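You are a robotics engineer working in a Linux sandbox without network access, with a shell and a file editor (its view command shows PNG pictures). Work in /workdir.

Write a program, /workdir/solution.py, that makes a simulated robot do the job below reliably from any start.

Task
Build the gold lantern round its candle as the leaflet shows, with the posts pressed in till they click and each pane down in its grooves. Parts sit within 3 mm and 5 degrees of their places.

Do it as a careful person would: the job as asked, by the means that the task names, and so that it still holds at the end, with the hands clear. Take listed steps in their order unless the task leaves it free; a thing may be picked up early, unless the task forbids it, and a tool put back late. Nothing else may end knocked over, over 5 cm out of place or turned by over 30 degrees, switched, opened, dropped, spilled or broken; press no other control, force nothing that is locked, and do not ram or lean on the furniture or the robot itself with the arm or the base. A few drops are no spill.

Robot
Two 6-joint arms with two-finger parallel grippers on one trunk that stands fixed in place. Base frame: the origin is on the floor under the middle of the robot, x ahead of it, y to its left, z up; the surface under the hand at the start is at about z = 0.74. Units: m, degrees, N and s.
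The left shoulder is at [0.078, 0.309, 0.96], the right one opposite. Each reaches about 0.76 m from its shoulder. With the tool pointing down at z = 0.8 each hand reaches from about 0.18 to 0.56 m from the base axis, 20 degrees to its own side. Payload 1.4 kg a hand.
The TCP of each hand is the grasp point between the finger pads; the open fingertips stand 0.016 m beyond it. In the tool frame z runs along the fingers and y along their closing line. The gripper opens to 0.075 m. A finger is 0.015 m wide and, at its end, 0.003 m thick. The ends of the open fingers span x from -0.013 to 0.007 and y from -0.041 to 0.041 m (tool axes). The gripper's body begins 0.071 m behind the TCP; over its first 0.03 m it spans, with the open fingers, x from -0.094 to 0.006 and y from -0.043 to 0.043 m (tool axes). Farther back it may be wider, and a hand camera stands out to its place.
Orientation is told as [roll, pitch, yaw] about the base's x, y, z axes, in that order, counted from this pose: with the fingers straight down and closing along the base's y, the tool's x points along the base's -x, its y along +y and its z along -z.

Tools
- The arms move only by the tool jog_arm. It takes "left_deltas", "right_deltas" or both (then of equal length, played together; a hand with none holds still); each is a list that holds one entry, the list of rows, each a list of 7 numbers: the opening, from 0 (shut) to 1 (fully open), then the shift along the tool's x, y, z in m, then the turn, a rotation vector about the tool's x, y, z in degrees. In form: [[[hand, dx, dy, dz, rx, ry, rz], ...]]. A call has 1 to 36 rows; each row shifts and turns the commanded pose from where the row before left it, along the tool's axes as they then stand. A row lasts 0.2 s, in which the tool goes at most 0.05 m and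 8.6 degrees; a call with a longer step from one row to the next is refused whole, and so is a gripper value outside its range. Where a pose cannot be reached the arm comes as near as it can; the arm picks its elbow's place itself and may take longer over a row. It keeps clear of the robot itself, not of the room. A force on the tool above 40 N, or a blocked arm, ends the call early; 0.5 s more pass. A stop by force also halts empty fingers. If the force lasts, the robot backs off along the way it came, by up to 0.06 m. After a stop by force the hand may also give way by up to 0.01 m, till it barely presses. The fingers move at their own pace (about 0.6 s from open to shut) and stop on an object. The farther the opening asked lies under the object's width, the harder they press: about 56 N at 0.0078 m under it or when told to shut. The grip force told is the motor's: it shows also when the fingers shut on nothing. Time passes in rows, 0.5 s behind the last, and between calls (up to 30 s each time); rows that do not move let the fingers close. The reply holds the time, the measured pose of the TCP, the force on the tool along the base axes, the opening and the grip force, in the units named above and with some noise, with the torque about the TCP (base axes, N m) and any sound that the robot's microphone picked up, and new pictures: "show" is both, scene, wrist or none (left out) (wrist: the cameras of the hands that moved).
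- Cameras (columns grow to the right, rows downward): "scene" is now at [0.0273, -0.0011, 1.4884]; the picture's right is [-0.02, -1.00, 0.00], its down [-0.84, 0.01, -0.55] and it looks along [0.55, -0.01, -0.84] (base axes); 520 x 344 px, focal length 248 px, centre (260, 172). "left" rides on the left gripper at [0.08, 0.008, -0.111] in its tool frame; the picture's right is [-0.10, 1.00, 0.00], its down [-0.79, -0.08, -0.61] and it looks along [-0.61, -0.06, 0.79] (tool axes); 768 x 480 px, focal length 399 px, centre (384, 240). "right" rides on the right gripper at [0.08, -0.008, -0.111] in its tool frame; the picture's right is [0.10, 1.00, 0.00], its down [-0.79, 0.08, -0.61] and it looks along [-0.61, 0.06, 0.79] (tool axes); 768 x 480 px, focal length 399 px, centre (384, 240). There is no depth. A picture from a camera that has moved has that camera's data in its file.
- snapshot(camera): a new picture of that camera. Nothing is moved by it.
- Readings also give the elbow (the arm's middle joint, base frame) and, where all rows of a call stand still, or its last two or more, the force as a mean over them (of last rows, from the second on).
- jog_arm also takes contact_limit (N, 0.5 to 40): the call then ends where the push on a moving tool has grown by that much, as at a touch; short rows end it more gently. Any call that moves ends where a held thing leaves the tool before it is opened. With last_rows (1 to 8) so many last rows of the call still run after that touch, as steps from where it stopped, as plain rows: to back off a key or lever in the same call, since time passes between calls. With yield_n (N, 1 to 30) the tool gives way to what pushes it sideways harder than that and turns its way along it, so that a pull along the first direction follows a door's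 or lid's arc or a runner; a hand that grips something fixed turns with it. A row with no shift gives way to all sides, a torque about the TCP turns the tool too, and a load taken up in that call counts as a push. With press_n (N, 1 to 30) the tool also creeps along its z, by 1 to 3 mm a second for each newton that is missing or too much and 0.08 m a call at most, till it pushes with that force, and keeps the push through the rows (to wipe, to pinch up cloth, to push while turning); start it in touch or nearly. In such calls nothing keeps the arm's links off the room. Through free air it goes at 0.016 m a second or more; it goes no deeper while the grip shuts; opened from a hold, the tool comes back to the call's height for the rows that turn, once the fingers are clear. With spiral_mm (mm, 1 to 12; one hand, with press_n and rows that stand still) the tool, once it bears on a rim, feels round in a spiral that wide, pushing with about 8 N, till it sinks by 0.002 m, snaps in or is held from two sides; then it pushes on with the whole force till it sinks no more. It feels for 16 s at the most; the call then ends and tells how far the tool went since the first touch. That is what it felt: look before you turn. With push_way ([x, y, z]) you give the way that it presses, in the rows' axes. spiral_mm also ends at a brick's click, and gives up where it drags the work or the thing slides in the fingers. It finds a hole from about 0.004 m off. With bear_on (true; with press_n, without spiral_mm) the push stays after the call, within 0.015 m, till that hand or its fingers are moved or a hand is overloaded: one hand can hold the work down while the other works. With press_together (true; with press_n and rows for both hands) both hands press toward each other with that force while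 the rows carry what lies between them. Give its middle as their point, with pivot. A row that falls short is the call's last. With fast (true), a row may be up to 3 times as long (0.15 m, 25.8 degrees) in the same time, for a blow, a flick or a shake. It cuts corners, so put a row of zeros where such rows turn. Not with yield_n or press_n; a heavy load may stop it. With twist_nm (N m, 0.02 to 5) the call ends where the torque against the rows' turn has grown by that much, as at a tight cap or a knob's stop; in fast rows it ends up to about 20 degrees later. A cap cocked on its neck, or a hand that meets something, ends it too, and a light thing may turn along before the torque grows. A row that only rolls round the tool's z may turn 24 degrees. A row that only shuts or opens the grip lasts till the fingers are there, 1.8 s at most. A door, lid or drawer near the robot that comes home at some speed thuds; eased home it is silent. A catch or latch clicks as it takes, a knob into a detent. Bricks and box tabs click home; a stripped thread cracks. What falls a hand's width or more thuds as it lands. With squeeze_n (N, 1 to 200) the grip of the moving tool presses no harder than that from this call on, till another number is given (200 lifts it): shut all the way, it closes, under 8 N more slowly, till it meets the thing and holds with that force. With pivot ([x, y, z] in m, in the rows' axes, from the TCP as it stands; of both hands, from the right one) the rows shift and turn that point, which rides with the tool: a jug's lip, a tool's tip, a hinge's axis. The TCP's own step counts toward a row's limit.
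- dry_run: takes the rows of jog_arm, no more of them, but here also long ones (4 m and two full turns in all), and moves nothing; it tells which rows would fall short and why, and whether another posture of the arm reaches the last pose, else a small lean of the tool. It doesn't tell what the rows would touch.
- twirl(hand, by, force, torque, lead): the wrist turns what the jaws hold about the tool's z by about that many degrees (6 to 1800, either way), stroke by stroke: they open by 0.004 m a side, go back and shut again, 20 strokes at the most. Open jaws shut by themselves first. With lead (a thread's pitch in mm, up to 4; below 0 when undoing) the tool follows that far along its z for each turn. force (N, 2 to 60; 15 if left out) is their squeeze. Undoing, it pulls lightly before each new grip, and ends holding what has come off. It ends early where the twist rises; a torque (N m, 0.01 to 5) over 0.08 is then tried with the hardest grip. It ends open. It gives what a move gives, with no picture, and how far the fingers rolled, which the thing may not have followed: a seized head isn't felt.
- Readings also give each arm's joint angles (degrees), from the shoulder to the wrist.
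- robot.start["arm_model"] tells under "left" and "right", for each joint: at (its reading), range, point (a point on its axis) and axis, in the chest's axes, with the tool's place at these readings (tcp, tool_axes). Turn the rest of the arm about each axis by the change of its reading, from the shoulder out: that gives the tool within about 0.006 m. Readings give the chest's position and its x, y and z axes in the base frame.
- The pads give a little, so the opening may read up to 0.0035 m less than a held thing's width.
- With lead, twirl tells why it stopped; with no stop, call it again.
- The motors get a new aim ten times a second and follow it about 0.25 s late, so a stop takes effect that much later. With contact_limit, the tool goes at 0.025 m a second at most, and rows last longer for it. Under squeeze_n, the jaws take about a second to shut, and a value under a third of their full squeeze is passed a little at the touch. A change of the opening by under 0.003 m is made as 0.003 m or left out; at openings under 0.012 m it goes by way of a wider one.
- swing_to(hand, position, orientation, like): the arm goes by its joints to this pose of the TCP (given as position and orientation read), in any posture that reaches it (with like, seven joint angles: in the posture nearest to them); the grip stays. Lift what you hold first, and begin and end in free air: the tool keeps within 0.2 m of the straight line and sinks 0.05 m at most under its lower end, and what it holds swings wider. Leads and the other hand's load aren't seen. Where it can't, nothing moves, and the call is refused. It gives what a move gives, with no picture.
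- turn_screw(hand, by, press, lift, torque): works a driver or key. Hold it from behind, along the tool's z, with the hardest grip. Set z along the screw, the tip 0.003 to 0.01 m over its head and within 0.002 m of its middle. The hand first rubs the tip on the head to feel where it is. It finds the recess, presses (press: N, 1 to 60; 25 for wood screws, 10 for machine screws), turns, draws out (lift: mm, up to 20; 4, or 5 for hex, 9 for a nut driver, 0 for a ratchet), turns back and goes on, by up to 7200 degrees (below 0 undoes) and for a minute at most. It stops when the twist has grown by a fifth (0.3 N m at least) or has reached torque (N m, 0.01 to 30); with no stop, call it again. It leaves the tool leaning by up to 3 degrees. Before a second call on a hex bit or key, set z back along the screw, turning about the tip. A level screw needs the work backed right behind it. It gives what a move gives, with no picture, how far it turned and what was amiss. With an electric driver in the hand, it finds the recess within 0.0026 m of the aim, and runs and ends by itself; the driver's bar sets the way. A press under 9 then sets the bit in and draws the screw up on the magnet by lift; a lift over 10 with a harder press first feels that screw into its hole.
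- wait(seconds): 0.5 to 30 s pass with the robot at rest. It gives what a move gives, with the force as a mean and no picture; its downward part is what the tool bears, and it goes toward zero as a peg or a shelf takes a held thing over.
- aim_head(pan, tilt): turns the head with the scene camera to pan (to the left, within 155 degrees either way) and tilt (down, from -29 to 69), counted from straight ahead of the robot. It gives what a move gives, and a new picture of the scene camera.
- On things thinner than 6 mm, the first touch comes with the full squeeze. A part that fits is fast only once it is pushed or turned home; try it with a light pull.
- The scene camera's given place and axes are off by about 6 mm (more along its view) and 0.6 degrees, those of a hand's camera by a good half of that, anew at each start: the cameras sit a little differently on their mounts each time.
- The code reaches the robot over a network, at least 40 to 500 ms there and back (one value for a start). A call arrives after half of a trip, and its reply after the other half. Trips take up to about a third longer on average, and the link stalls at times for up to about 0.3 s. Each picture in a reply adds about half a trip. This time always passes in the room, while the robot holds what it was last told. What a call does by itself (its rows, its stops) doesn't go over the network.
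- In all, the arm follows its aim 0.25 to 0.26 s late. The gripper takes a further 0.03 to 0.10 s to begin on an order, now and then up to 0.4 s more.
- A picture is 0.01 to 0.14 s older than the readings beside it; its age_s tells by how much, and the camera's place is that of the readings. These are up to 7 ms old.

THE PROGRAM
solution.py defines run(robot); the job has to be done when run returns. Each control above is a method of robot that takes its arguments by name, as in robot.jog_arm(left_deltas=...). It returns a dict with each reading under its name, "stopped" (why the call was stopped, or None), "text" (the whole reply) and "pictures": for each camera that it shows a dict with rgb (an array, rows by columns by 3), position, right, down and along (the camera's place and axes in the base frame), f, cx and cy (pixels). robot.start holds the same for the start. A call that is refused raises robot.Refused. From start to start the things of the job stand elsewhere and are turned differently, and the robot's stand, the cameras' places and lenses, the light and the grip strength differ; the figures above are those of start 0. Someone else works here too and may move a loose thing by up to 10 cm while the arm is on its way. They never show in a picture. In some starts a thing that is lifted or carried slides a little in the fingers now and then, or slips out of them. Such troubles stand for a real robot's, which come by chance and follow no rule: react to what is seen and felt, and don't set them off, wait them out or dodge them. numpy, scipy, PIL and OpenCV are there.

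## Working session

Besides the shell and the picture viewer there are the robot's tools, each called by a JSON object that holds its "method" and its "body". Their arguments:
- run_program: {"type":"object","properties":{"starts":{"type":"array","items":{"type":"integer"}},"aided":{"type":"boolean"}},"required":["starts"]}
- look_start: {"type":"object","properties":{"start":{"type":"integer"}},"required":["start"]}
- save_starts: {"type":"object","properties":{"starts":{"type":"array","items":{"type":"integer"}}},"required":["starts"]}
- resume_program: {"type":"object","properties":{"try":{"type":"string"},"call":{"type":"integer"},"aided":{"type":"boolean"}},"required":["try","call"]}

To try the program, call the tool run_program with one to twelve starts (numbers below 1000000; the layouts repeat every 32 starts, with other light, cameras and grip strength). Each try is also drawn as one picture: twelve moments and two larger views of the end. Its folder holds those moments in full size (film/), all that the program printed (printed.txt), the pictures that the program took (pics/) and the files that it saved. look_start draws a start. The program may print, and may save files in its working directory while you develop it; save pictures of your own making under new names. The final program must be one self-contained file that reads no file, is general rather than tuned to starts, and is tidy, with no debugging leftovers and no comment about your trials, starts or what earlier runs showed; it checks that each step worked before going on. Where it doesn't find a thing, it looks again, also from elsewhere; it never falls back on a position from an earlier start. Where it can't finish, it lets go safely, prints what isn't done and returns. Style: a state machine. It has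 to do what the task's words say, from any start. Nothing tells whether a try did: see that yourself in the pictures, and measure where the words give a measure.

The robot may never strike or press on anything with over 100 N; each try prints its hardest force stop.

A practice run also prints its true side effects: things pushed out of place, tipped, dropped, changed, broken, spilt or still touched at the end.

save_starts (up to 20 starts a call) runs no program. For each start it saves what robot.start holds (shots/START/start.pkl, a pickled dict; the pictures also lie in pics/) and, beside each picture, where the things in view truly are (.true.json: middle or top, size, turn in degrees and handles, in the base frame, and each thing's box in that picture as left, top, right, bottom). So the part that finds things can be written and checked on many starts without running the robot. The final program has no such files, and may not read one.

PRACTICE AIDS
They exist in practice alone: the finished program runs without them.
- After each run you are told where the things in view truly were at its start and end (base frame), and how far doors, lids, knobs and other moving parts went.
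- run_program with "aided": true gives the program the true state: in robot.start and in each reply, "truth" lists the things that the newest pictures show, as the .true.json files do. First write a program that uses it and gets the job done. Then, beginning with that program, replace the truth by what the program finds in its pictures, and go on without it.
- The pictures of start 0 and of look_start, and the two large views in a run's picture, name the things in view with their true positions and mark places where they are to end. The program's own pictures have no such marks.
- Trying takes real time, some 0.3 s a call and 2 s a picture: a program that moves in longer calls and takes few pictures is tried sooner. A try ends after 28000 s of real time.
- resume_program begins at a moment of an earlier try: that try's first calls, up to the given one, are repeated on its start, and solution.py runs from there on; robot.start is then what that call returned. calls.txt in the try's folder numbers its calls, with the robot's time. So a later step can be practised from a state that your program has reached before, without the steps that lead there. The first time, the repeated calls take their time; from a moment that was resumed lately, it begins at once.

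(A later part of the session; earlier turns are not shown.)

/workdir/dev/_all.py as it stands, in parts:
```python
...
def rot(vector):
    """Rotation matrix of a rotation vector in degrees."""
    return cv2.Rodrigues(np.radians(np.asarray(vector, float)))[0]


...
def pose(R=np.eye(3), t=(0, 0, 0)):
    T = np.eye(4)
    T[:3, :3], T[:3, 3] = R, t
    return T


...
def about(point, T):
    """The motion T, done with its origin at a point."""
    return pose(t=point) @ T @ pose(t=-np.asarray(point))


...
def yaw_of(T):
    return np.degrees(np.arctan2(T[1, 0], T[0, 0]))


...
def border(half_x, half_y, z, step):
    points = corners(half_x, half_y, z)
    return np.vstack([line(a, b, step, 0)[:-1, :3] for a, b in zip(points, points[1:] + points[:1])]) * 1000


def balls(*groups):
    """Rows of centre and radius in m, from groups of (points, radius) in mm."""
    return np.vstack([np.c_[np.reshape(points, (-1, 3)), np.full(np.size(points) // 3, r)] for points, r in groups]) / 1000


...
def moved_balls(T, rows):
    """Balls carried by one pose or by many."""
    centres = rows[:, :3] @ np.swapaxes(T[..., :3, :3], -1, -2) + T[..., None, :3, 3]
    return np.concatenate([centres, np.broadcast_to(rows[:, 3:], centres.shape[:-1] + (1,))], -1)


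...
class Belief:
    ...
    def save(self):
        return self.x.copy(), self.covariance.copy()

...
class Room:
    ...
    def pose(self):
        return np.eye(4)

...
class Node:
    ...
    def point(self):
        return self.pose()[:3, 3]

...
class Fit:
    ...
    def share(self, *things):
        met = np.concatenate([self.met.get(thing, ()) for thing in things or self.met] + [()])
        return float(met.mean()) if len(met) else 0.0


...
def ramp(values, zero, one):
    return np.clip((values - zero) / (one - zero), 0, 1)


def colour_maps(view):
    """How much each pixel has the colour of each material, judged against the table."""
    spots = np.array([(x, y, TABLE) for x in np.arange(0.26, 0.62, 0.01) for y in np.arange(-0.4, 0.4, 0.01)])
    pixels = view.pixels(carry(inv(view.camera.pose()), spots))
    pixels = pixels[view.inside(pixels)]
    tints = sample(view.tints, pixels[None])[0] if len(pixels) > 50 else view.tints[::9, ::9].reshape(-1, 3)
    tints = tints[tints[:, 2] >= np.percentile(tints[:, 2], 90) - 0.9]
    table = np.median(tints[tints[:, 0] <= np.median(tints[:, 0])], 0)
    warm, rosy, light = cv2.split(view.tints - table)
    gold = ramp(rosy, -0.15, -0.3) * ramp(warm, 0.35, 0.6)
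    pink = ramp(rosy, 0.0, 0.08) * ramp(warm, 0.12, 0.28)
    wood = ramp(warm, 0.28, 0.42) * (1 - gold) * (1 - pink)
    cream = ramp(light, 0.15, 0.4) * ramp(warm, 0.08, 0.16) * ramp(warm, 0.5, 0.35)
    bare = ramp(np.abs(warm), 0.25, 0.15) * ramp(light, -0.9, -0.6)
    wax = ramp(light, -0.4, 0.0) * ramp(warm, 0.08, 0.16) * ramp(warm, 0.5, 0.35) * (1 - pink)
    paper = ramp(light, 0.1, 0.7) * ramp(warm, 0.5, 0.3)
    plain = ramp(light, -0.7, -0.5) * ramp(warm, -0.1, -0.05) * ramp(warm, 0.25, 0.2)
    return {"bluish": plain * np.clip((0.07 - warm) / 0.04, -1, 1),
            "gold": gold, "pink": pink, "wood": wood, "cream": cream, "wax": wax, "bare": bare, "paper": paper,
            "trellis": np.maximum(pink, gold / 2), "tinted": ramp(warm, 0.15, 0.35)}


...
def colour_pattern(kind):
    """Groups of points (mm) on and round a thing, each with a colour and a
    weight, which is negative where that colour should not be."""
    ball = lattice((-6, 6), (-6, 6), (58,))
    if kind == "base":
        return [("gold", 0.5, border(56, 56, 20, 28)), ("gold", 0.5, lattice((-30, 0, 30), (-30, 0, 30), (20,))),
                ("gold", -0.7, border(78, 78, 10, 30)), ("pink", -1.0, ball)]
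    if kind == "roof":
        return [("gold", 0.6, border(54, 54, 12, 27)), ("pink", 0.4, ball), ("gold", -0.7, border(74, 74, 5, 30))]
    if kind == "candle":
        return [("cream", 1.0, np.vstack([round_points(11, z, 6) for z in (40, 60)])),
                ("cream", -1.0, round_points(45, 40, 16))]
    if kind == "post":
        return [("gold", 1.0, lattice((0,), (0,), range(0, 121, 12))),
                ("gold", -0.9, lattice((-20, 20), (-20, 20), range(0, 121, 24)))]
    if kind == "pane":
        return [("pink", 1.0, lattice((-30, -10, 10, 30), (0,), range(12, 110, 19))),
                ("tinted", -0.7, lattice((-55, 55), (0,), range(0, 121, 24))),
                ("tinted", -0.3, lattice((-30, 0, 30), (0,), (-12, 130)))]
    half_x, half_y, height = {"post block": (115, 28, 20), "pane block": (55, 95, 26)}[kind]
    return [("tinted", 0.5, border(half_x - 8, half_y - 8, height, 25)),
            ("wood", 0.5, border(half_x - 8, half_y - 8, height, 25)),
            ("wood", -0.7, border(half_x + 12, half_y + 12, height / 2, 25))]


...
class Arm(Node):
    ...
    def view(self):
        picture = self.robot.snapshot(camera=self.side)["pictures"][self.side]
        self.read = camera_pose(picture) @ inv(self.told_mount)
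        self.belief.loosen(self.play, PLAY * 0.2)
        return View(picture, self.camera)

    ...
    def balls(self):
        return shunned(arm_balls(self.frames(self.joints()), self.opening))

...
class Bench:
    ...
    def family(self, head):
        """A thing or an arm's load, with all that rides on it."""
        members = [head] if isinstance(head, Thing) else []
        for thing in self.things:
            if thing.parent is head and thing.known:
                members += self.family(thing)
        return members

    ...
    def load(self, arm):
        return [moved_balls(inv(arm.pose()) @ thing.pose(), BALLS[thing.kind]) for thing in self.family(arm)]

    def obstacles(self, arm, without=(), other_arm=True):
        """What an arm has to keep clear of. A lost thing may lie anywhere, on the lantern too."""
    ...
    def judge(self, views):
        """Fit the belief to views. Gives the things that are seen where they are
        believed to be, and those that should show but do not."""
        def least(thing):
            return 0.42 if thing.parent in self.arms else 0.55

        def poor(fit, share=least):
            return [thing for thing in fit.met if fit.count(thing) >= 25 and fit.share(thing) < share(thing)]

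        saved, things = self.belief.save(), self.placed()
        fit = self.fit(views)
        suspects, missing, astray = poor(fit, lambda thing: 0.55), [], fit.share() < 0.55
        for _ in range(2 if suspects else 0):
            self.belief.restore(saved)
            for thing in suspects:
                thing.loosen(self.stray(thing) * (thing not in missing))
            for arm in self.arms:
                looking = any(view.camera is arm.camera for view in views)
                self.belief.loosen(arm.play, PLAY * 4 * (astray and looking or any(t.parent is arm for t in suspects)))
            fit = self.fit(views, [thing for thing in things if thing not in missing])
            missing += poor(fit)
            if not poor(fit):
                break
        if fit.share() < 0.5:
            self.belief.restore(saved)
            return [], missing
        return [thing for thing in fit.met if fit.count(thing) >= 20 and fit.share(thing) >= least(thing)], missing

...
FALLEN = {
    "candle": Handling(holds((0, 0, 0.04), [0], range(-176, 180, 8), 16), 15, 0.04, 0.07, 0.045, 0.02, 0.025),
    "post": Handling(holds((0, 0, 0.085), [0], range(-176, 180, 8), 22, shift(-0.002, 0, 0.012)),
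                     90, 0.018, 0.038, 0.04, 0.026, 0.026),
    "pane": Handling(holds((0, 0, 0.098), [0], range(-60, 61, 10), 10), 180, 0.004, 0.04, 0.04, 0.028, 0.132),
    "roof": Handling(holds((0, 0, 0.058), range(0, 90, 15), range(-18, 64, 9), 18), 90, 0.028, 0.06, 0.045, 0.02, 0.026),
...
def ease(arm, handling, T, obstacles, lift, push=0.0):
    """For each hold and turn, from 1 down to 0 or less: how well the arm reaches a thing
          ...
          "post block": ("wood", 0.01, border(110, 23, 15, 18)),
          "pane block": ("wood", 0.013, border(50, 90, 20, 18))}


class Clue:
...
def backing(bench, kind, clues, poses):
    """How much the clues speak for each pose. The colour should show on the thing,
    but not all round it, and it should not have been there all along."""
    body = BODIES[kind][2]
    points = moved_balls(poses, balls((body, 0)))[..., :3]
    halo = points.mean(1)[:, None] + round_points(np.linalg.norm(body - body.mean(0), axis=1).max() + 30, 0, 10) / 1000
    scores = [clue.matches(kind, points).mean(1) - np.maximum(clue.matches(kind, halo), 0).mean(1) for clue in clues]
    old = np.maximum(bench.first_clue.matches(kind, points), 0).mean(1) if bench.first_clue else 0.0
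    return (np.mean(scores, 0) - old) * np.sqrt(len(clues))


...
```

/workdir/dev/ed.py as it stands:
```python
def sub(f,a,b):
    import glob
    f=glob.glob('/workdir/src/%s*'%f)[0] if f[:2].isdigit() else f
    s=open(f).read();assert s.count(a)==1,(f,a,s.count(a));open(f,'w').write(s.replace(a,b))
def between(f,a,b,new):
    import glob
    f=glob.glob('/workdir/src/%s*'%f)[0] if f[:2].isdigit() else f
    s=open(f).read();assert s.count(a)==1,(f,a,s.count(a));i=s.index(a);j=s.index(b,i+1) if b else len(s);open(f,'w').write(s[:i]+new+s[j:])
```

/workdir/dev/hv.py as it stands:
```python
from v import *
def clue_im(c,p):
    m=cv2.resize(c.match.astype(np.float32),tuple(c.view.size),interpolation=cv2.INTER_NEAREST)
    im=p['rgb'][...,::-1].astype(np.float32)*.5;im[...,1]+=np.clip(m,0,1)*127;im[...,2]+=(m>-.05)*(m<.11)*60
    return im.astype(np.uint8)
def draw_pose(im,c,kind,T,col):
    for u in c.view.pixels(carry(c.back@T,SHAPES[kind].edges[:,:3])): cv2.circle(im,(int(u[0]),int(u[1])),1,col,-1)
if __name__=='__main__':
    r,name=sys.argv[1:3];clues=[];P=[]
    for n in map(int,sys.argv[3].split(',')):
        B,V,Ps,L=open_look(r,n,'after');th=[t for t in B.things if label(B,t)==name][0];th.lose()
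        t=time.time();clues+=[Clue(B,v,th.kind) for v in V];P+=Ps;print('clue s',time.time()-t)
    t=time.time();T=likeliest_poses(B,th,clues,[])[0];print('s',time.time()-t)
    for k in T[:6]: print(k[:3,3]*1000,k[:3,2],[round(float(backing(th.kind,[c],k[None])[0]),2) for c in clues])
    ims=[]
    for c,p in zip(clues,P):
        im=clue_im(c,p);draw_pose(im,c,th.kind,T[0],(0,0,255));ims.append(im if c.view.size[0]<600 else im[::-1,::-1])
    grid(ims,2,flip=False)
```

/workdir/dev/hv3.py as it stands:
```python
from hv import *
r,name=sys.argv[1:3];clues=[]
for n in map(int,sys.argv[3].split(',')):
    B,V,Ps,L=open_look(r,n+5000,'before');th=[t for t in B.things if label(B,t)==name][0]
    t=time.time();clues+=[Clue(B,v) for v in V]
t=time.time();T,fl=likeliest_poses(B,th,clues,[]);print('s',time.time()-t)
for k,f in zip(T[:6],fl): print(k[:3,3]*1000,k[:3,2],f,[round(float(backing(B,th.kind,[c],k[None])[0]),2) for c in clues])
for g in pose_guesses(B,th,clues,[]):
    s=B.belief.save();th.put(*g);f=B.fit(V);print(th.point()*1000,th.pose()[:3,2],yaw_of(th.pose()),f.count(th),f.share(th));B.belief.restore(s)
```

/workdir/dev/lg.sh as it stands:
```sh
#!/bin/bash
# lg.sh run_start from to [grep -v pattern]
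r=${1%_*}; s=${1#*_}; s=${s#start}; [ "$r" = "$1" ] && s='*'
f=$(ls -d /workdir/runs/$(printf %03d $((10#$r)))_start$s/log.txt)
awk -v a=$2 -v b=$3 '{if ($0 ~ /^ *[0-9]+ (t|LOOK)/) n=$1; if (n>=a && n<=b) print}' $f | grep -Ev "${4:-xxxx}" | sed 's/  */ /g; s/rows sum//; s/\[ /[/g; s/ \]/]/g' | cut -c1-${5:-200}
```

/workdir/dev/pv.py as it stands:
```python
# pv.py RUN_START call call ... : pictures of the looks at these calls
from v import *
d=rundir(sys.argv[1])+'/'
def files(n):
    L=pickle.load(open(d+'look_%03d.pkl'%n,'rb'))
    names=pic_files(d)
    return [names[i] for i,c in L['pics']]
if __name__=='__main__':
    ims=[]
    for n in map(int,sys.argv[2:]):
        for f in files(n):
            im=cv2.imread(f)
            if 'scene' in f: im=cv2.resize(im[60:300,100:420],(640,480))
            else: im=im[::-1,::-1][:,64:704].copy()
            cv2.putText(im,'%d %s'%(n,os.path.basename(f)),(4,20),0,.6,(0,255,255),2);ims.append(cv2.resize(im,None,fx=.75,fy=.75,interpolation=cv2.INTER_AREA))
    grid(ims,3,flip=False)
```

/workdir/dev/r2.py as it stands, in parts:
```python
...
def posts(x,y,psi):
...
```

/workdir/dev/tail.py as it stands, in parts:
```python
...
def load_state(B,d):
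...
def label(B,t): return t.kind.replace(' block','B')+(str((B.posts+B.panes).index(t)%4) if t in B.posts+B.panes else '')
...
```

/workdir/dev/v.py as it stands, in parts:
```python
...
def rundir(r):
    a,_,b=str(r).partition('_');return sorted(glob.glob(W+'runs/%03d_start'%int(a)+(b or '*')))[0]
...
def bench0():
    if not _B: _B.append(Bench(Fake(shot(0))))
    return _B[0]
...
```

View /workdir/view/a.png

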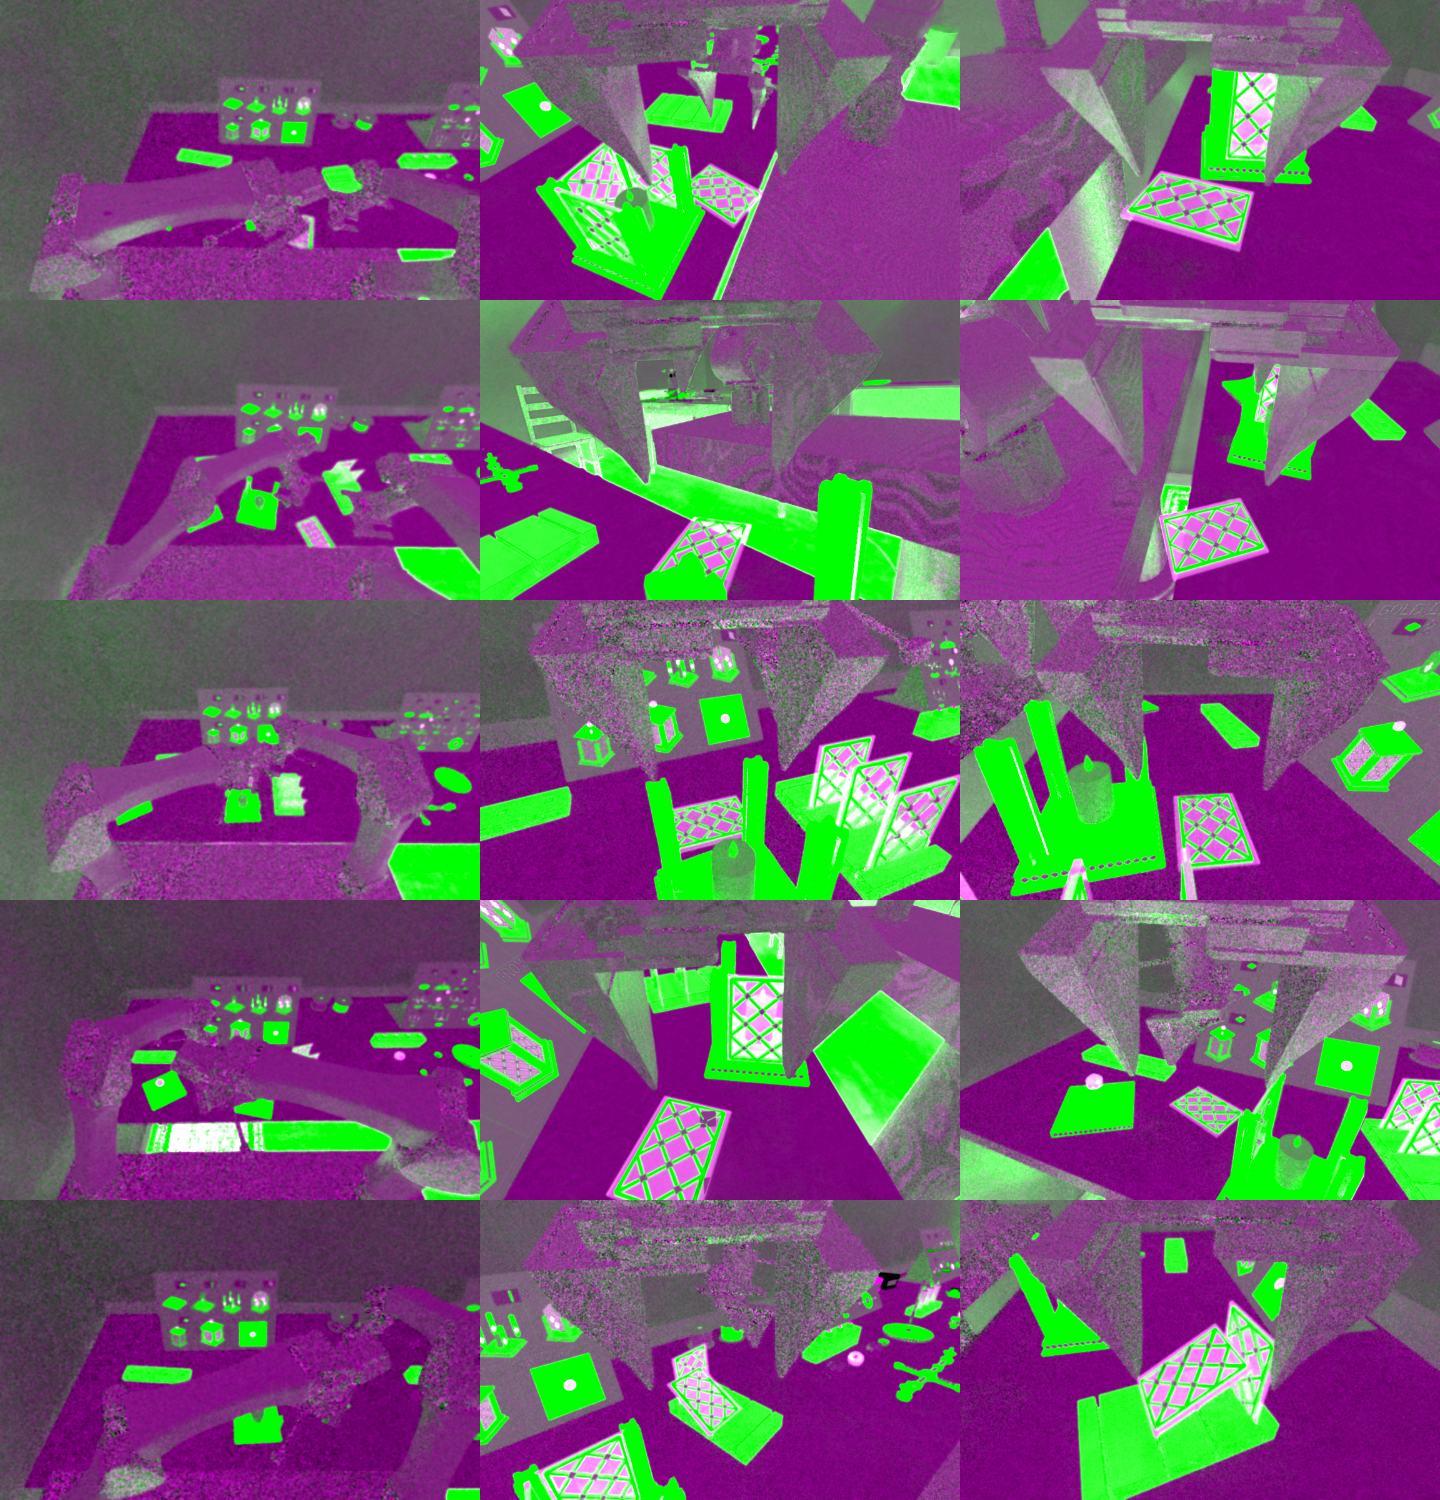

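```bash
cd /workdir/dev; cat > e.py <<'E'
from ed import *
sub('32','''    return {"bluish": plain * np.clip((0.07 - warm) / 0.04, -1, 1),
            "gold": gold, "pink": pink, "wood": wood, "cream": cream, "wax": wax, "bare": bare, "paper": paper,
            "trellis": np.maximum(pink, gold / 2), "tinted": ramp(warm, 0.15, 0.35)}
''','''    glass = cv2.blur(ramp(rosy, 0.03, 0.09) * ramp(warm, 0.08, 0.15), (3, 3))
    bar = cv2.getStructuringElement(cv2.MORPH_ELLIPSE, (view.size[0] // 100 * 2 + 1,) * 2)
    return {"bluish": plain * np.clip((0.07 - warm) / 0.04, -1, 1), "tinted": ramp(warm, 0.15, 0.35),
            "gold": gold, "pink": pink, "wood": wood, "cream": cream, "wax": wax, "bare": bare, "paper": paper,
            "trellis": cv2.morphologyEx(glass, cv2.MORPH_CLOSE, bar)}
''')
sub('58','''          "pane block": ("wood", 0.013, border(50, 90, 20, 18))}
''','''          "pane block": ("wood", 0.013, border(50, 90, 20, 18))}
ROUND_PANE = border(49, 65, 0, 18)[:, [0, 2, 1]] + [0, 0, 58.5]
''')
sub('58','''    scores = [clue.matches''','''    if kind == "pane":
        halo = moved_balls(poses, balls((ROUND_PANE, 0)))[..., :3]
    scores = [clue.matches''')
sub('48','''            fit = self.fit(views)
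            trials.append((score + fit.share(*self.family(thing)), (dict(vars(thing)), self.belief.save())))
''','''            fit, family = self.fit(views), self.family(thing)
            shown = fit.share(*family) * min(1, sum(map(fit.count, family)) / 15 / len(views))
            trials.append((score + shown, (dict(vars(thing)), self.belief.save())))
''')
E
python e.py; python hv3.py 42_26 pane1 623;  python hv3.py 42_3 pane2 531; python hv3.py 42_3 pane2 545; python hv3.py 34_22 pane0 344; ./lg.sh 42_1 800 830 'miss|settle' 150
```

```text
s 1.8712594509124756
[471.43  44.62 742.  ] [0.42 0.91 0.  ] True [0.0, 0.77, 0.79]
[471.63  40.51 742.  ] [0.37 0.93 0.  ] True [0.0, 0.84, 0.82]
[516.82 150.31 742.  ] [-0.39 -0.92  0.  ] True [0.0, 0.81, 0.79]
[472.44  40.69 742.  ] [0.37 0.93 0.  ] True [0.0, 0.82, 0.8]
[518.2  150.49 742.  ] [-0.4  -0.92  0.  ] True [0.0, 0.8, 0.79]
[514.27 148.22 742.  ] [-0.37 -0.93  0.  ] True [0.0, 0.84, 0.82]
[515.32 152.83 741.15] [-0.37 -0.93  0.01] -21.6571672088874 430 0.7674418604651163
[568.96  95.53 742.12] [-1.    0.04  0.  ] -92.40186536791431 462 0.2922077922077922
s 2.239576578140259
[ 408.88 -256.81  767.21] [0.88 0.22 0.41] False [-0.01, 0.55, 0.72]
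[ 408.13 -259.26  768.04] [0.89 0.25 0.39] False [-0.01, 0.53, 0.73]
[ 411.08 -255.48  763.81] [0.87 0.19 0.46] False [-0.01, 0.56, 0.69]
[ 505.24 -200.62  777.94] [-0.81 -0.59 -0.04] False [-0.0, 0.3, 0.67]
[ 501.14 -199.13  773.13] [-0.78 -0.62  0.03] False [0.0, 0.29, 0.67]
[ 521.99 -252.36  777.1 ] [-1.    0.02  0.  ] False [-0.01, 0.56, 0.37]
[ 411.56 -255.52  763.2 ] [0.86 0.2  0.48] 103.41730182061524 407 0.7788697788697788
[ 411.63 -268.99  773.32] [0.79 0.61 0.05] 127.52531636141285 408 0.3799019607843137
[ 410.55 -262.82  777.17] [ 0.87  0.5  -0.  ] 119.67413759382511 430 0.3883720930232558
[ 408.37 -252.7   778.73] [ 1.   -0.01  0.05] 89.29403061546368 397 0.44584382871536526
[ 408.4  -250.95  762.71] [0.85 0.19 0.49] 99.36568533053043 406 0.6305418719211823
[ 457.5  -180.05  759.98] [-0.05 -0.98  0.17] -1.3411064106087145 411 0.4306569343065693
[ 467.43 -271.35  745.75] [-0.  0.  1.] -77.03807229029944 353 0.3031161473087819
s 1.9323256015777588
[ 514.18 -232.36  816.95] [-0.87 -0.23 -0.43] False [-0.01, 0.48, 0.83]
[ 502.39 -201.64  779.4 ] [-0.81 -0.59  0.  ] False [-0.01, 0.27, 0.68]
[ 407.83 -269.36  781.33] [0.84 0.54 0.02] False [-0.01, 0.23, 0.7]
[ 413.73 -268.33  777.46] [0.78 0.62 0.01] False [-0.0, 0.24, 0.67]
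[ 401.74 -248.97  776.34] [ 1.   -0.08 -0.01] False [0.0, 0.58, 0.31]
[ 520.31 -231.99  787.18] [-0.97 -0.23 -0.07] False [-0.0, 0.44, 0.51]
[ 410.98 -258.    765.38] [0.85 0.2  0.48] 102.96928118256724 442 0.7986425339366516
[ 512.54 -207.23  784.13] [-0.88 -0.46 -0.11] -62.745995430875865 427 0.4262295081967213
[ 405.82 -265.01  771.  ] [0.88 0.47 0.1 ] 118.02809614540114 442 0.4230769230769231
[ 524.05 -248.1   795.55] [-0.98 -0.05 -0.19] -86.44128469772143 385 0.4753246753246753
[ 509.79 -233.18  785.94] [-0.99 -0.14  0.02] -81.97159120918022 439 0.3804100227790433
[ 444.41 -204.61  757.28] [ 0.15 -0.81  0.56] 15.553482012246533 408 0.3382352941176471
[ 467.02 -268.04  746.19] [0.01 0.01 1.  ] -76.9622379759773 381 0.24671916010498687
s 2.0118324756622314
[455.52  32.6  742.  ] [-0.04 -1.    0.  ] True [-0.01, 0.73, 0.72]
[445.28 -84.01 742.  ] [0.09 1.   0.  ] True [0.0, 0.68, 0.79]
[447.76 -84.13 742.  ] [0.06 1.   0.  ] True [0.0, 0.7, 0.8]
[446.04 -84.73 742.  ] [0.08 1.   0.  ] True [0.0, 0.7, 0.78]
[455.8   35.08 742.  ] [-0.08 -1.    0.  ] True [0.0, 0.71, 0.77]
[447.04 -84.   742.  ] [0.08 1.   0.  ] True [0.0, 0.7, 0.79]
[446.91 -84.11 742.22] [ 0.06  1.   -0.01] 176.34167512341486 350 0.9142857142857143
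[446.19 -84.38 742.26] [ 0.07  1.   -0.01] 176.2589467746549 350 0.9171428571428571
[493.33 -46.93 741.75] [-0.89  0.46  0.  ] -117.36735825047592 350 0.32285714285714284
[370.31 -14.71 742.39] [ 1.   -0.06  0.  ] 86.71186872443674 287 0.40069686411149824
 800 t1098.6 r 17  [-106. 160.7 -146.4] at [368.5 -107.1 1039.7] F [0.1, -1.3, -1.4] op 0.0031 
 801 t1100.0 r 2  [0. 0. 0.] at [369.3 -106.8 1040.9] F [-0.3, 0.2, 0.8] op 0.0458 
 802 t1101.7 r 5  [0. 0. -60.] at [349.1 -106.8 1095.3] F [0.6, 0.1, -1.1] op 0.0458 
 803 t1103.1 r 2  [0. 0. 0.] at [349.1 -106.5 1094.6] F [0.0, -0.6, -0.5] op 0.0 
 803 t DROPPED pane [341.43 -99.91 995.46]
 803 t TROUBLE Trouble('dropped on purpose')
 803 t STATE recover
 804 t1104.0 l 1  [4.1 -0. -0.] at [275.5 392.7 1027.1] F [1.2, -0.5, 0.5] op 0.0749 
 805 t1104.8 r 1  [1.4 -0.5 -0.] at [348.9 -106.4 1094.7] F [0.9, 1.2, -0.3] op 0.0 
 806 t1106.1 r 2  [0. 0. 0.] at [348.7 -106.4 1094.5] F [-0.5, -0.9, -1.5] op 0.02 
 806 t STATE find
 808 t1109.3 r 12  [68.7 -308.1 57.9] at [276.7 -402.8 1027.8] F [-0.3, 0.1, -0.8] op 0.02 
 814 t1119.5 r 15  [142.9 305.3 7.4] at [202.9 -90.4 956.] F [0.6, 2.9, 1.3] op 0.0746 
 816 t1125.0 l 23  [-290.2 -249.5 133.8] at [336.6 19.4 991.] F [0.5, 0.1, 0.9] op 0.0749 
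 820 LOOK s l r base:209/0.56 roof:81/0.98 postB:97/0.99 paneB:187/0.85 candle:78/0.95 post0:215/0.78 post1:125/0.76 post2:173/0.84 post3:202/0.69 pan
 TRY pane2 -0.02 246/0.35 [337.48 -93.63 821.19] [0.16 -0. 0.99]
 TRY pane2 -0.04 219/0.32 [336.31 -83.05 798.54] [0. -0.01 1.]
 TRY pane2 0.03 97/0.13 [371.89 -67.58 758.32] [-0.96 0.3 0.]
 TRY pane2 0.03 159/0.31 [358.85 -47.27 761.67] [0.82 -0.57 -0.02]
 TRY pane2 0.02 84/0.19 [385.63 -70.07 759.54] [-0.95 0.31 0.03]
 TRY pane2 -0.01 0/0.00 [373.15 -76.1 742.] [-1. 0.09 -0.]
 TRY pane2 -0.00 169/0.40 place [364.52 -99.93 817.76] [0.01 0.01 1.]
 820 t NOTFOUND [341.07 -100.1 1053.96] [-0.01 -0. 1.]
 822 t1137.8 r 1  [0.2 0.8 -6.9] at [199.4 -90.1 959.2] F [-0.9, 0.2, -0.6] op 0.0746 
 824 t1138.8 l 1  [-1.4 -3.6 -4.9] at [331.9 19.2 991.8] F [-0.3, 0.4, -0.7] op 0.0749 
 828 LOOK s l r base:212/0.55 roof:87/0.94 postB:98/0.99 paneB:181/0.88 candle:75/0.97 post0:213/0.83 post1:122/0.76 post2:173/0.86 post3:195/0.72 pan
 TRY pane2 0.04 103/0.42 [340.14 -27.27 798.4] [-0. 0. 1.]
 TRY pane2 0.03 138/0.32 [356.58 -34.52 761.17] [-1. -0. -0.04]
 TRY pane2 0.03 148/0.30 [355.16 -51.29 759.86] [0.9 -0.44 0.03]
 TRY pane2 0.03 149/0.20 [366.01 -40.46 761.57] [-0.97 -0.24 0.04]
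 TRY pane2 0.00 6/0.33 [365.82 -64.44 742.02] [-0.88 0.47 -0.]
 TRY pane2 0.00 2/1.00 [367.58 -70.49 742.] [-0.98 -0.18 0.]
 TRY pane2 -0.01 156/0.40 place [360.95 -100.15 818.06] [-0.03 0.01 1.]
 828 t FOUND [367.58 -70.49 742.] [-0.98 -0.18 0.]
 828 t STATE set_pane
 STOP 5.69 base [381.95 15.26] [-0.06 1.] left [0.64 0. -0.77] station [378.11 83.66] -177 off [-19.18 -153.31 0.05 -0.03 -0.11 97.35] from [367.58 -7
 828 t TROUBLE Trouble('no hand can reach the pane to slide it')
 828 t STATE recover
 829 t1150.8 l 1  [0.6 -2.8 2.3] at [330. 17.4 989.7] F [0.1, -1.2, 1.0] op 0.0749 
 830 t1151.7 r 1  [2.8 -1.1 -0.] at [197.8 -90.7 960.4] F [-0.9, -0.6, -0.7] op 0.0746 
 830 t STATE survey
```

```bash
cd /workdir/dev; python hv3.py 42_1 pane2 820; python pv.py 42_1 820 && cp ../view/a.png ../view/b.png && python pv.py 42_8 433 2>&1 | tail -1; ./lg.sh 42_8 280 345 'miss|settle|TRY' 170
```

```text
s 1.6971781253814697
[ 404.25 -209.84  765.15] [0.01 0.02 1.  ] False [-0.04, 0.7, -0.13]
[416.29 -81.24 742.  ] [-1.   -0.03  0.  ] True [0.0, 0.0, -0.04]
[301.72 -84.44 742.  ] [ 1.   -0.01  0.  ] True [0.0, 0.0, -0.02]
[301.74 -83.9  742.  ] [ 1. -0.  0.] True [0.0, 0.0, -0.02]
[301.4  -84.17 742.  ] [1.   0.06 0.  ] True [0.0, 0.0, 0.0]
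[ 344.7  -127.23  742.  ] [-0.01  1.    0.  ] True [0.0, 0.0, -0.01]
[416.51 -75.79 741.98] [-1.   -0.05  0.  ] -86.92389037073585 17 1.0
[299.39 -82.18 741.99] [1.   0.06 0.  ] 93.42932583861354 17 1.0
[342.67  -5.66 741.98] [ 0.05 -1.   -0.  ] 2.580024472222267 24 0.875
[ 363.84 -100.43  759.27] [0.01 0.01 1.  ] -177.72373418841843 169 0.40236686390532544
 280 LOOK l postB:49/1.00 post1:105/0.93 post3:130/0.95 0.1s
 282 t371.4 l 5  [-16.6 -83.7 -18.8] at [438.7 78.9 892.1] F [0.5, 0.0, -0.6] op 0.0174 
 283 t372.9 l 2  [0. 0. 0.] at [440.4 77.8 893.2] F [-0.4, -0.3, 0.4] op 0.0616 
 284 t374.6 l 5  [0. 0. -60.] at [425.2 78.8 948.3] F [0.0, -0.8, -0.1] op 0.0616 
 285 t376.1 l 2  [0. 0. 0.] at [425.2 79.2 949.2] F [-0.1, 0.6, -0.6] op 0.0 
 285 t DROPPED post [426.57 66.32 861.37]
 285 t TROUBLE Trouble('dropped on purpose')
 285 t STATE recover
 286 t377.0 l 1  [0.2 0.3 3.] at [425.3 79.4 947.7] F [1.0, -0.1, 0.7] op 0.0 
 287 t378.3 l 2  [0. 0. 0.] at [425.3 79.5 947.7] F [0.5, -0.1, 0.8] op 0.0199 
 288 t379.2 r 1  [0.9 3.7 2.3] at [272.4 -394.6 1026.2] F [-0.3, -0.1, 0.7] op 0.075 
 288 t STATE find
 290 t382.5 l 12  [156.4 253. -116.] at [269.6 338.8 1024.5] F [0.3, 0.3, -1.3] op 0.0199 
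 296 t392.3 l 16  [-144.8 -209.7 172.2] at [323.1 90.3 888.5] F [-0.4, 0.6, -0.3] op 0.075 
 298 t396.9 r 18  [-9.2 335.4 12.3] at [199.1 -93.1 997.7] F [0.6, -1.2, 0.7] op 0.075 
 302 LOOK s l r base:280/0.89 roof:263/0.92 postB:160/0.94 paneB:40/1.00 candle:72/0.92 post0:152/0.91 post2:17/0.82 pane0:30/0.70 pane1:26/0.62 pane2:1/1.00 0.3s
 302 t FOUND [385.24 59.12 748.85] [0.2 0.98 0.]
 302 t STATE set_post
 304 t415.4 r 16  [28.3 -339. -24.7] at [272. -398.8 1027.7] F [-0.2, 1.4, 0.5] op 0.075 
 306 t418.3 l 10  [-54.8 28.9 86.1] at [385.5 69.2 805.5] F [-0.1, 0.2, 0.6] op 0.0056 
 307 LOOK l base:76/1.00 roof:46/1.00 postB:88/0.97 post1:133/0.96 0.1s
 308 t420.1 l 4  [-1.5 0.5 26.3] at [386.8 70.4 779.6] F [-0.8, -0.4, 0.6] op 0.0056 
 309 t421.4 l 3  [-0.4 0.4 5.8] at [387. 71.3 774.9] F [-0.7, 1.1, 1.0] op 0.0056 
 310 t422.5 l 2  [0.4 1.6 13.3] at [387. 71.5 774.5] F [-1.2, 0.2, 7.0] op 0.0056 
 311 t423.4 l 1  [-0.2 -0. 0.2] at [387. 71.4 774.7] F [-0.2, 0.1, 8.1] op 0.0056 
 312 t424.3 l 1  [-0.2 0. -0.1] at [387. 71.4 774.7] F [0.3, -1.3, 6.1] op 0.0056 
 313 t425.2 l 1  [-0.2 0. -0.] at [386.9 70.9 774.9] F [-0.5, 0.8, 6.0] op 0.0056 
 314 t426.1 l 1  [-0.2 0.2 -0.] at [387.1 71.1 774.8] F [-1.5, 0.6, 6.2] op 0.0056 
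 315 t427.0 l 1  [-0.2 0.1 0.1] at [387.2 71.4 774.8] F [-1.2, -0.2, 5.5] op 0.0056 
 316 t427.9 l 1  [-0.1 -0. -0.1] at [387. 71.2 774.7] F [-0.7, 0.3, 7.7] op 0.0056 
 317 t428.8 l 1  [1.1 -2.6 -15.6] at [386.1 70.2 775.] F [-1.2, 0.9, 0.6] op 0.0056 
 318 t430.1 l 3  [2.5 -0.3 -30.3] at [385.6 71.5 802.5] F [-1.7, 0.9, 0.3] op 0.0056 
 319 LOOK l base:72/1.00 roof:46/1.00 postB:82/0.99 post1:134/0.96 0.1s
 321 t438.4 l 4  [-0.3 0.9 0.2] at [386.9 71.5 804.9] F [0.1, -0.2, -0.5] op 0.0056 
 322 LOOK l base:143/0.96 roof:57/0.84 postB:80/0.96 paneB:23/1.00 candle:10/0.90 post0:30/0.93 post1:131/0.92 0.1s
 323 t440.3 l 4  [-2.3 -0.7 25.9] at [388.7 70.5 779.8] F [-0.2, 0.4, 0.6] op 0.0056 
 324 t441.6 l 3  [0.3 -0.5 5.6] at [387.6 69. 775.6] F [-0.2, 0.3, 0.4] op 0.0056 
 325 t442.8 l 2  [0.5 0.2 13.3] at [388.1 69.9 774.9] F [-1.4, 1.5, 6.0] op 0.0056 
 326 t443.7 l 1  [0.6 0. 0.4] at [387.9 69.4 774.9] F [-1.5, 1.4, 7.6] op 0.0056 
 327 t444.6 l 1  [0.6 0.3 0.1] at [388.1 69.1 775.] F [0.6, 0.3, 6.2] op 0.0056 
 328 t445.5 l 1  [0.8 0.4 0.] at [388.3 69.5 775.] F [0.0, -0.1, 6.9] op 0.0056 
 329 t446.4 l 1  [0.8 0.2 0.] at [388.3 69.7 775.3] F [0.8, -0.4, 8.2] op 0.0056 
 330 t447.3 l 1  [0.7 0.1 -0.1] at [388.3 69.8 775.2] F [0.6, -0.9, 7.0] op 0.0056 
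 331 t448.2 l 1  [0.7 0.1 0.1] at [388.3 70. 775.2] F [0.7, -1.0, 6.1] op 0.0056 
 332 t449.3 l 2  [-6.1 -0.6 -15.8] at [388.1 70.1 775.4] F [-2.3, 0.8, 0.4] op 0.0056 
 333 t450.6 l 3  [2.3 0.1 -30.2] at [387.1 71.2 801.3] F [0.7, 0.2, -0.5] op 0.0056 
 334 LOOK l base:141/0.96 roof:59/0.83 postB:78/0.97 paneB:21/1.00 candle:9/0.89 post0:31/0.90 post1:130/0.92 0.1s
 336 t461.5 l 16  [2.6 -14.3 4.9] at [381.8 70.1 797.6] F [-0.9, 0.1, 0.7] op 0.0056 
 337 LOOK l roof:48/1.00 postB:36/0.97 post1:97/0.67 0.1s
 338 t463.5 l 4  [0.6 -3.1 25.6] at [384.7 69.1 775.9] F [1.1, -1.8, -1.0] op 0.0056 
 339 t464.8 l 3  [-0.3 0. 5.6] at [383.8 68. 771.8] F [1.2, -0.2, 1.3] op 0.0056 
 340 t466.4 l 4  [-5.1 8. 13.3] at [384. 68.8 771.] F [-2.5, 0.1, 6.5] op 0.0056 
 341 t467.2 l 1  [-0.6 -0. 0.5] at [385. 69.9 771.] F [-0.3, 0.7, 7.8] op 0.0056 
 342 t468.1 l 1  [0. 0.3 0.] at [384.8 69.8 771.] F [-0.7, 0.6, 7.8] op 0.0056 
 343 t469.0 l 1  [-0.1 0.2 0.] at [385. 70. 771.] F [0.6, 0.4, 7.5] op 0.0056 
 344 t469.9 l 1  [0.1 0.3 0.] at [384.9 70.1 771.] F [-0.8, 0.5, 5.4] op 0.0056 
 345 t470.8 l 1  [0. 0.2 -0.] at [384.2 69.9 770.8] F [-1.8, 0.3, 6.1] op 0.0056 
```

View /workdir/runs/042_start1/film.png

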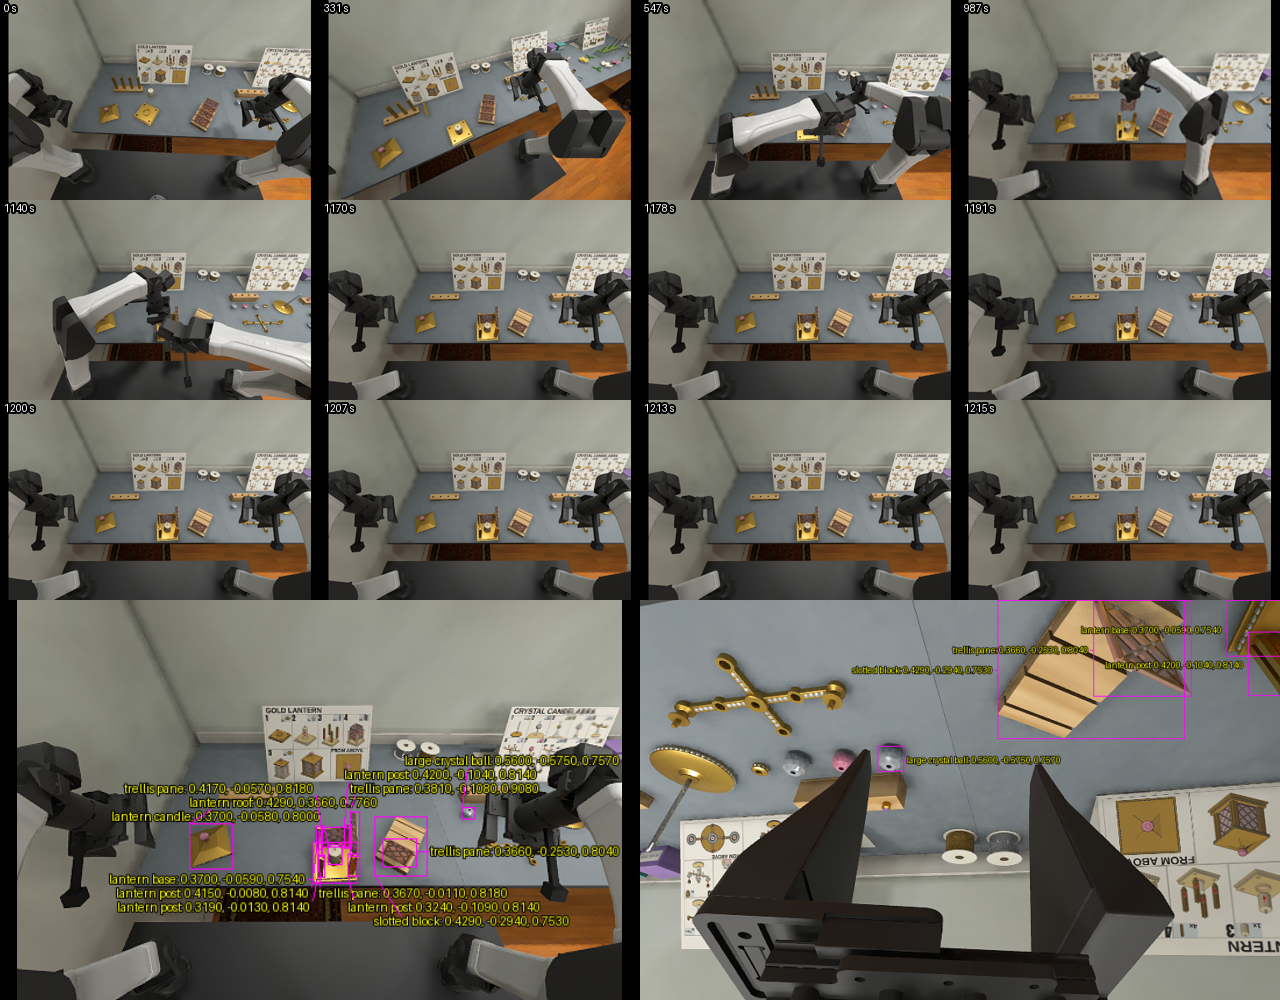

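View /workdir/view/b.png

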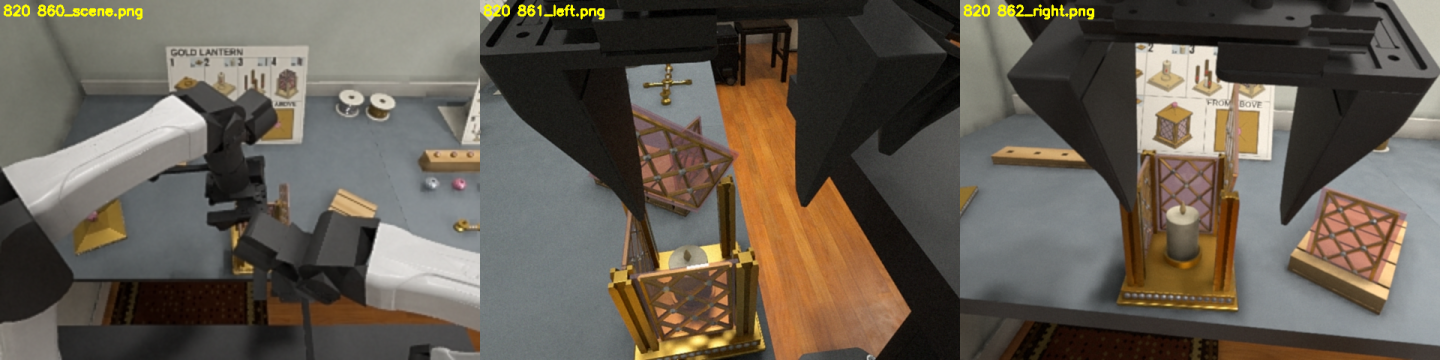

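```bash
cd /workdir/dev; python pv.py 42_8 302 && cat > q.py <<'E'
from v import *
d=rundir('42_8');B=bench0();st,pl,name=pickle.load(open(d+'/state_302.pkl','rb'));load_state(B,st)
for t in B.things: print(label(B,t),t.point()*1000,round(yaw_of(t.pose())),t.pose()[:3,2])
th=B.posts[1]
for a in B.arms:
    q=ease(a,FALLEN['post'],th.pose(),B.obstacles(a,[th],other_arm=False),.026);print(a.side,q.max(),np.unravel_index(q.argmax(),q.shape))
    F=th.pose()@about([0,0,.0535],pose(rot(Y*180)))
    q=ease(a,FALLEN['post'],F,B.obstacles(a,[th],other_arm=False),.026);print(' flipped',q.max())
E
python q.py
```

```text
base [ 323.33 -129.86  739.88] -12 [ 0. -0.  1.]
roof [299.44  29.01 740.1 ] -14 [0. 0. 1.]
postB [453.35 182.23 740.01] 82 [-0.  0.  1.]
paneB [ 412.5  -406.79  739.99] 81 [-0.  0.  1.]
candle [ 323.05 -129.52  760.13] -177 [0. 0. 1.]
post0 [ 360.1  -186.85  760.21] 77 [0. 0. 1.]
post1 [374.62   6.69 748.73] 14 [0.2  0.98 0.  ]
post2 [ 266.19 -166.51  760.13] -102 [0. 0. 1.]
post3 [466.12 271.38 760.04] 82 [-0. -0.  1.]
pane0 [ 486.71 -418.    746.07] 82 [0. 0. 1.]
pane1 [ 437.34 -410.47  746.08] 82 [-0.  0.  1.]
pane2 [ 387.95 -402.69  745.99] 82 [-0.  0.  1.]
pane3 [ 338.62 -395.07  745.86] 82 [-0.  0.  1.]
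left -0.4374417036933434 (np.int64(37), np.int64(0))
 flipped -0.6331092251650975
right -0.42027153455434274 (np.int64(38), np.int64(0))
 flipped -0.7057392154647245
```

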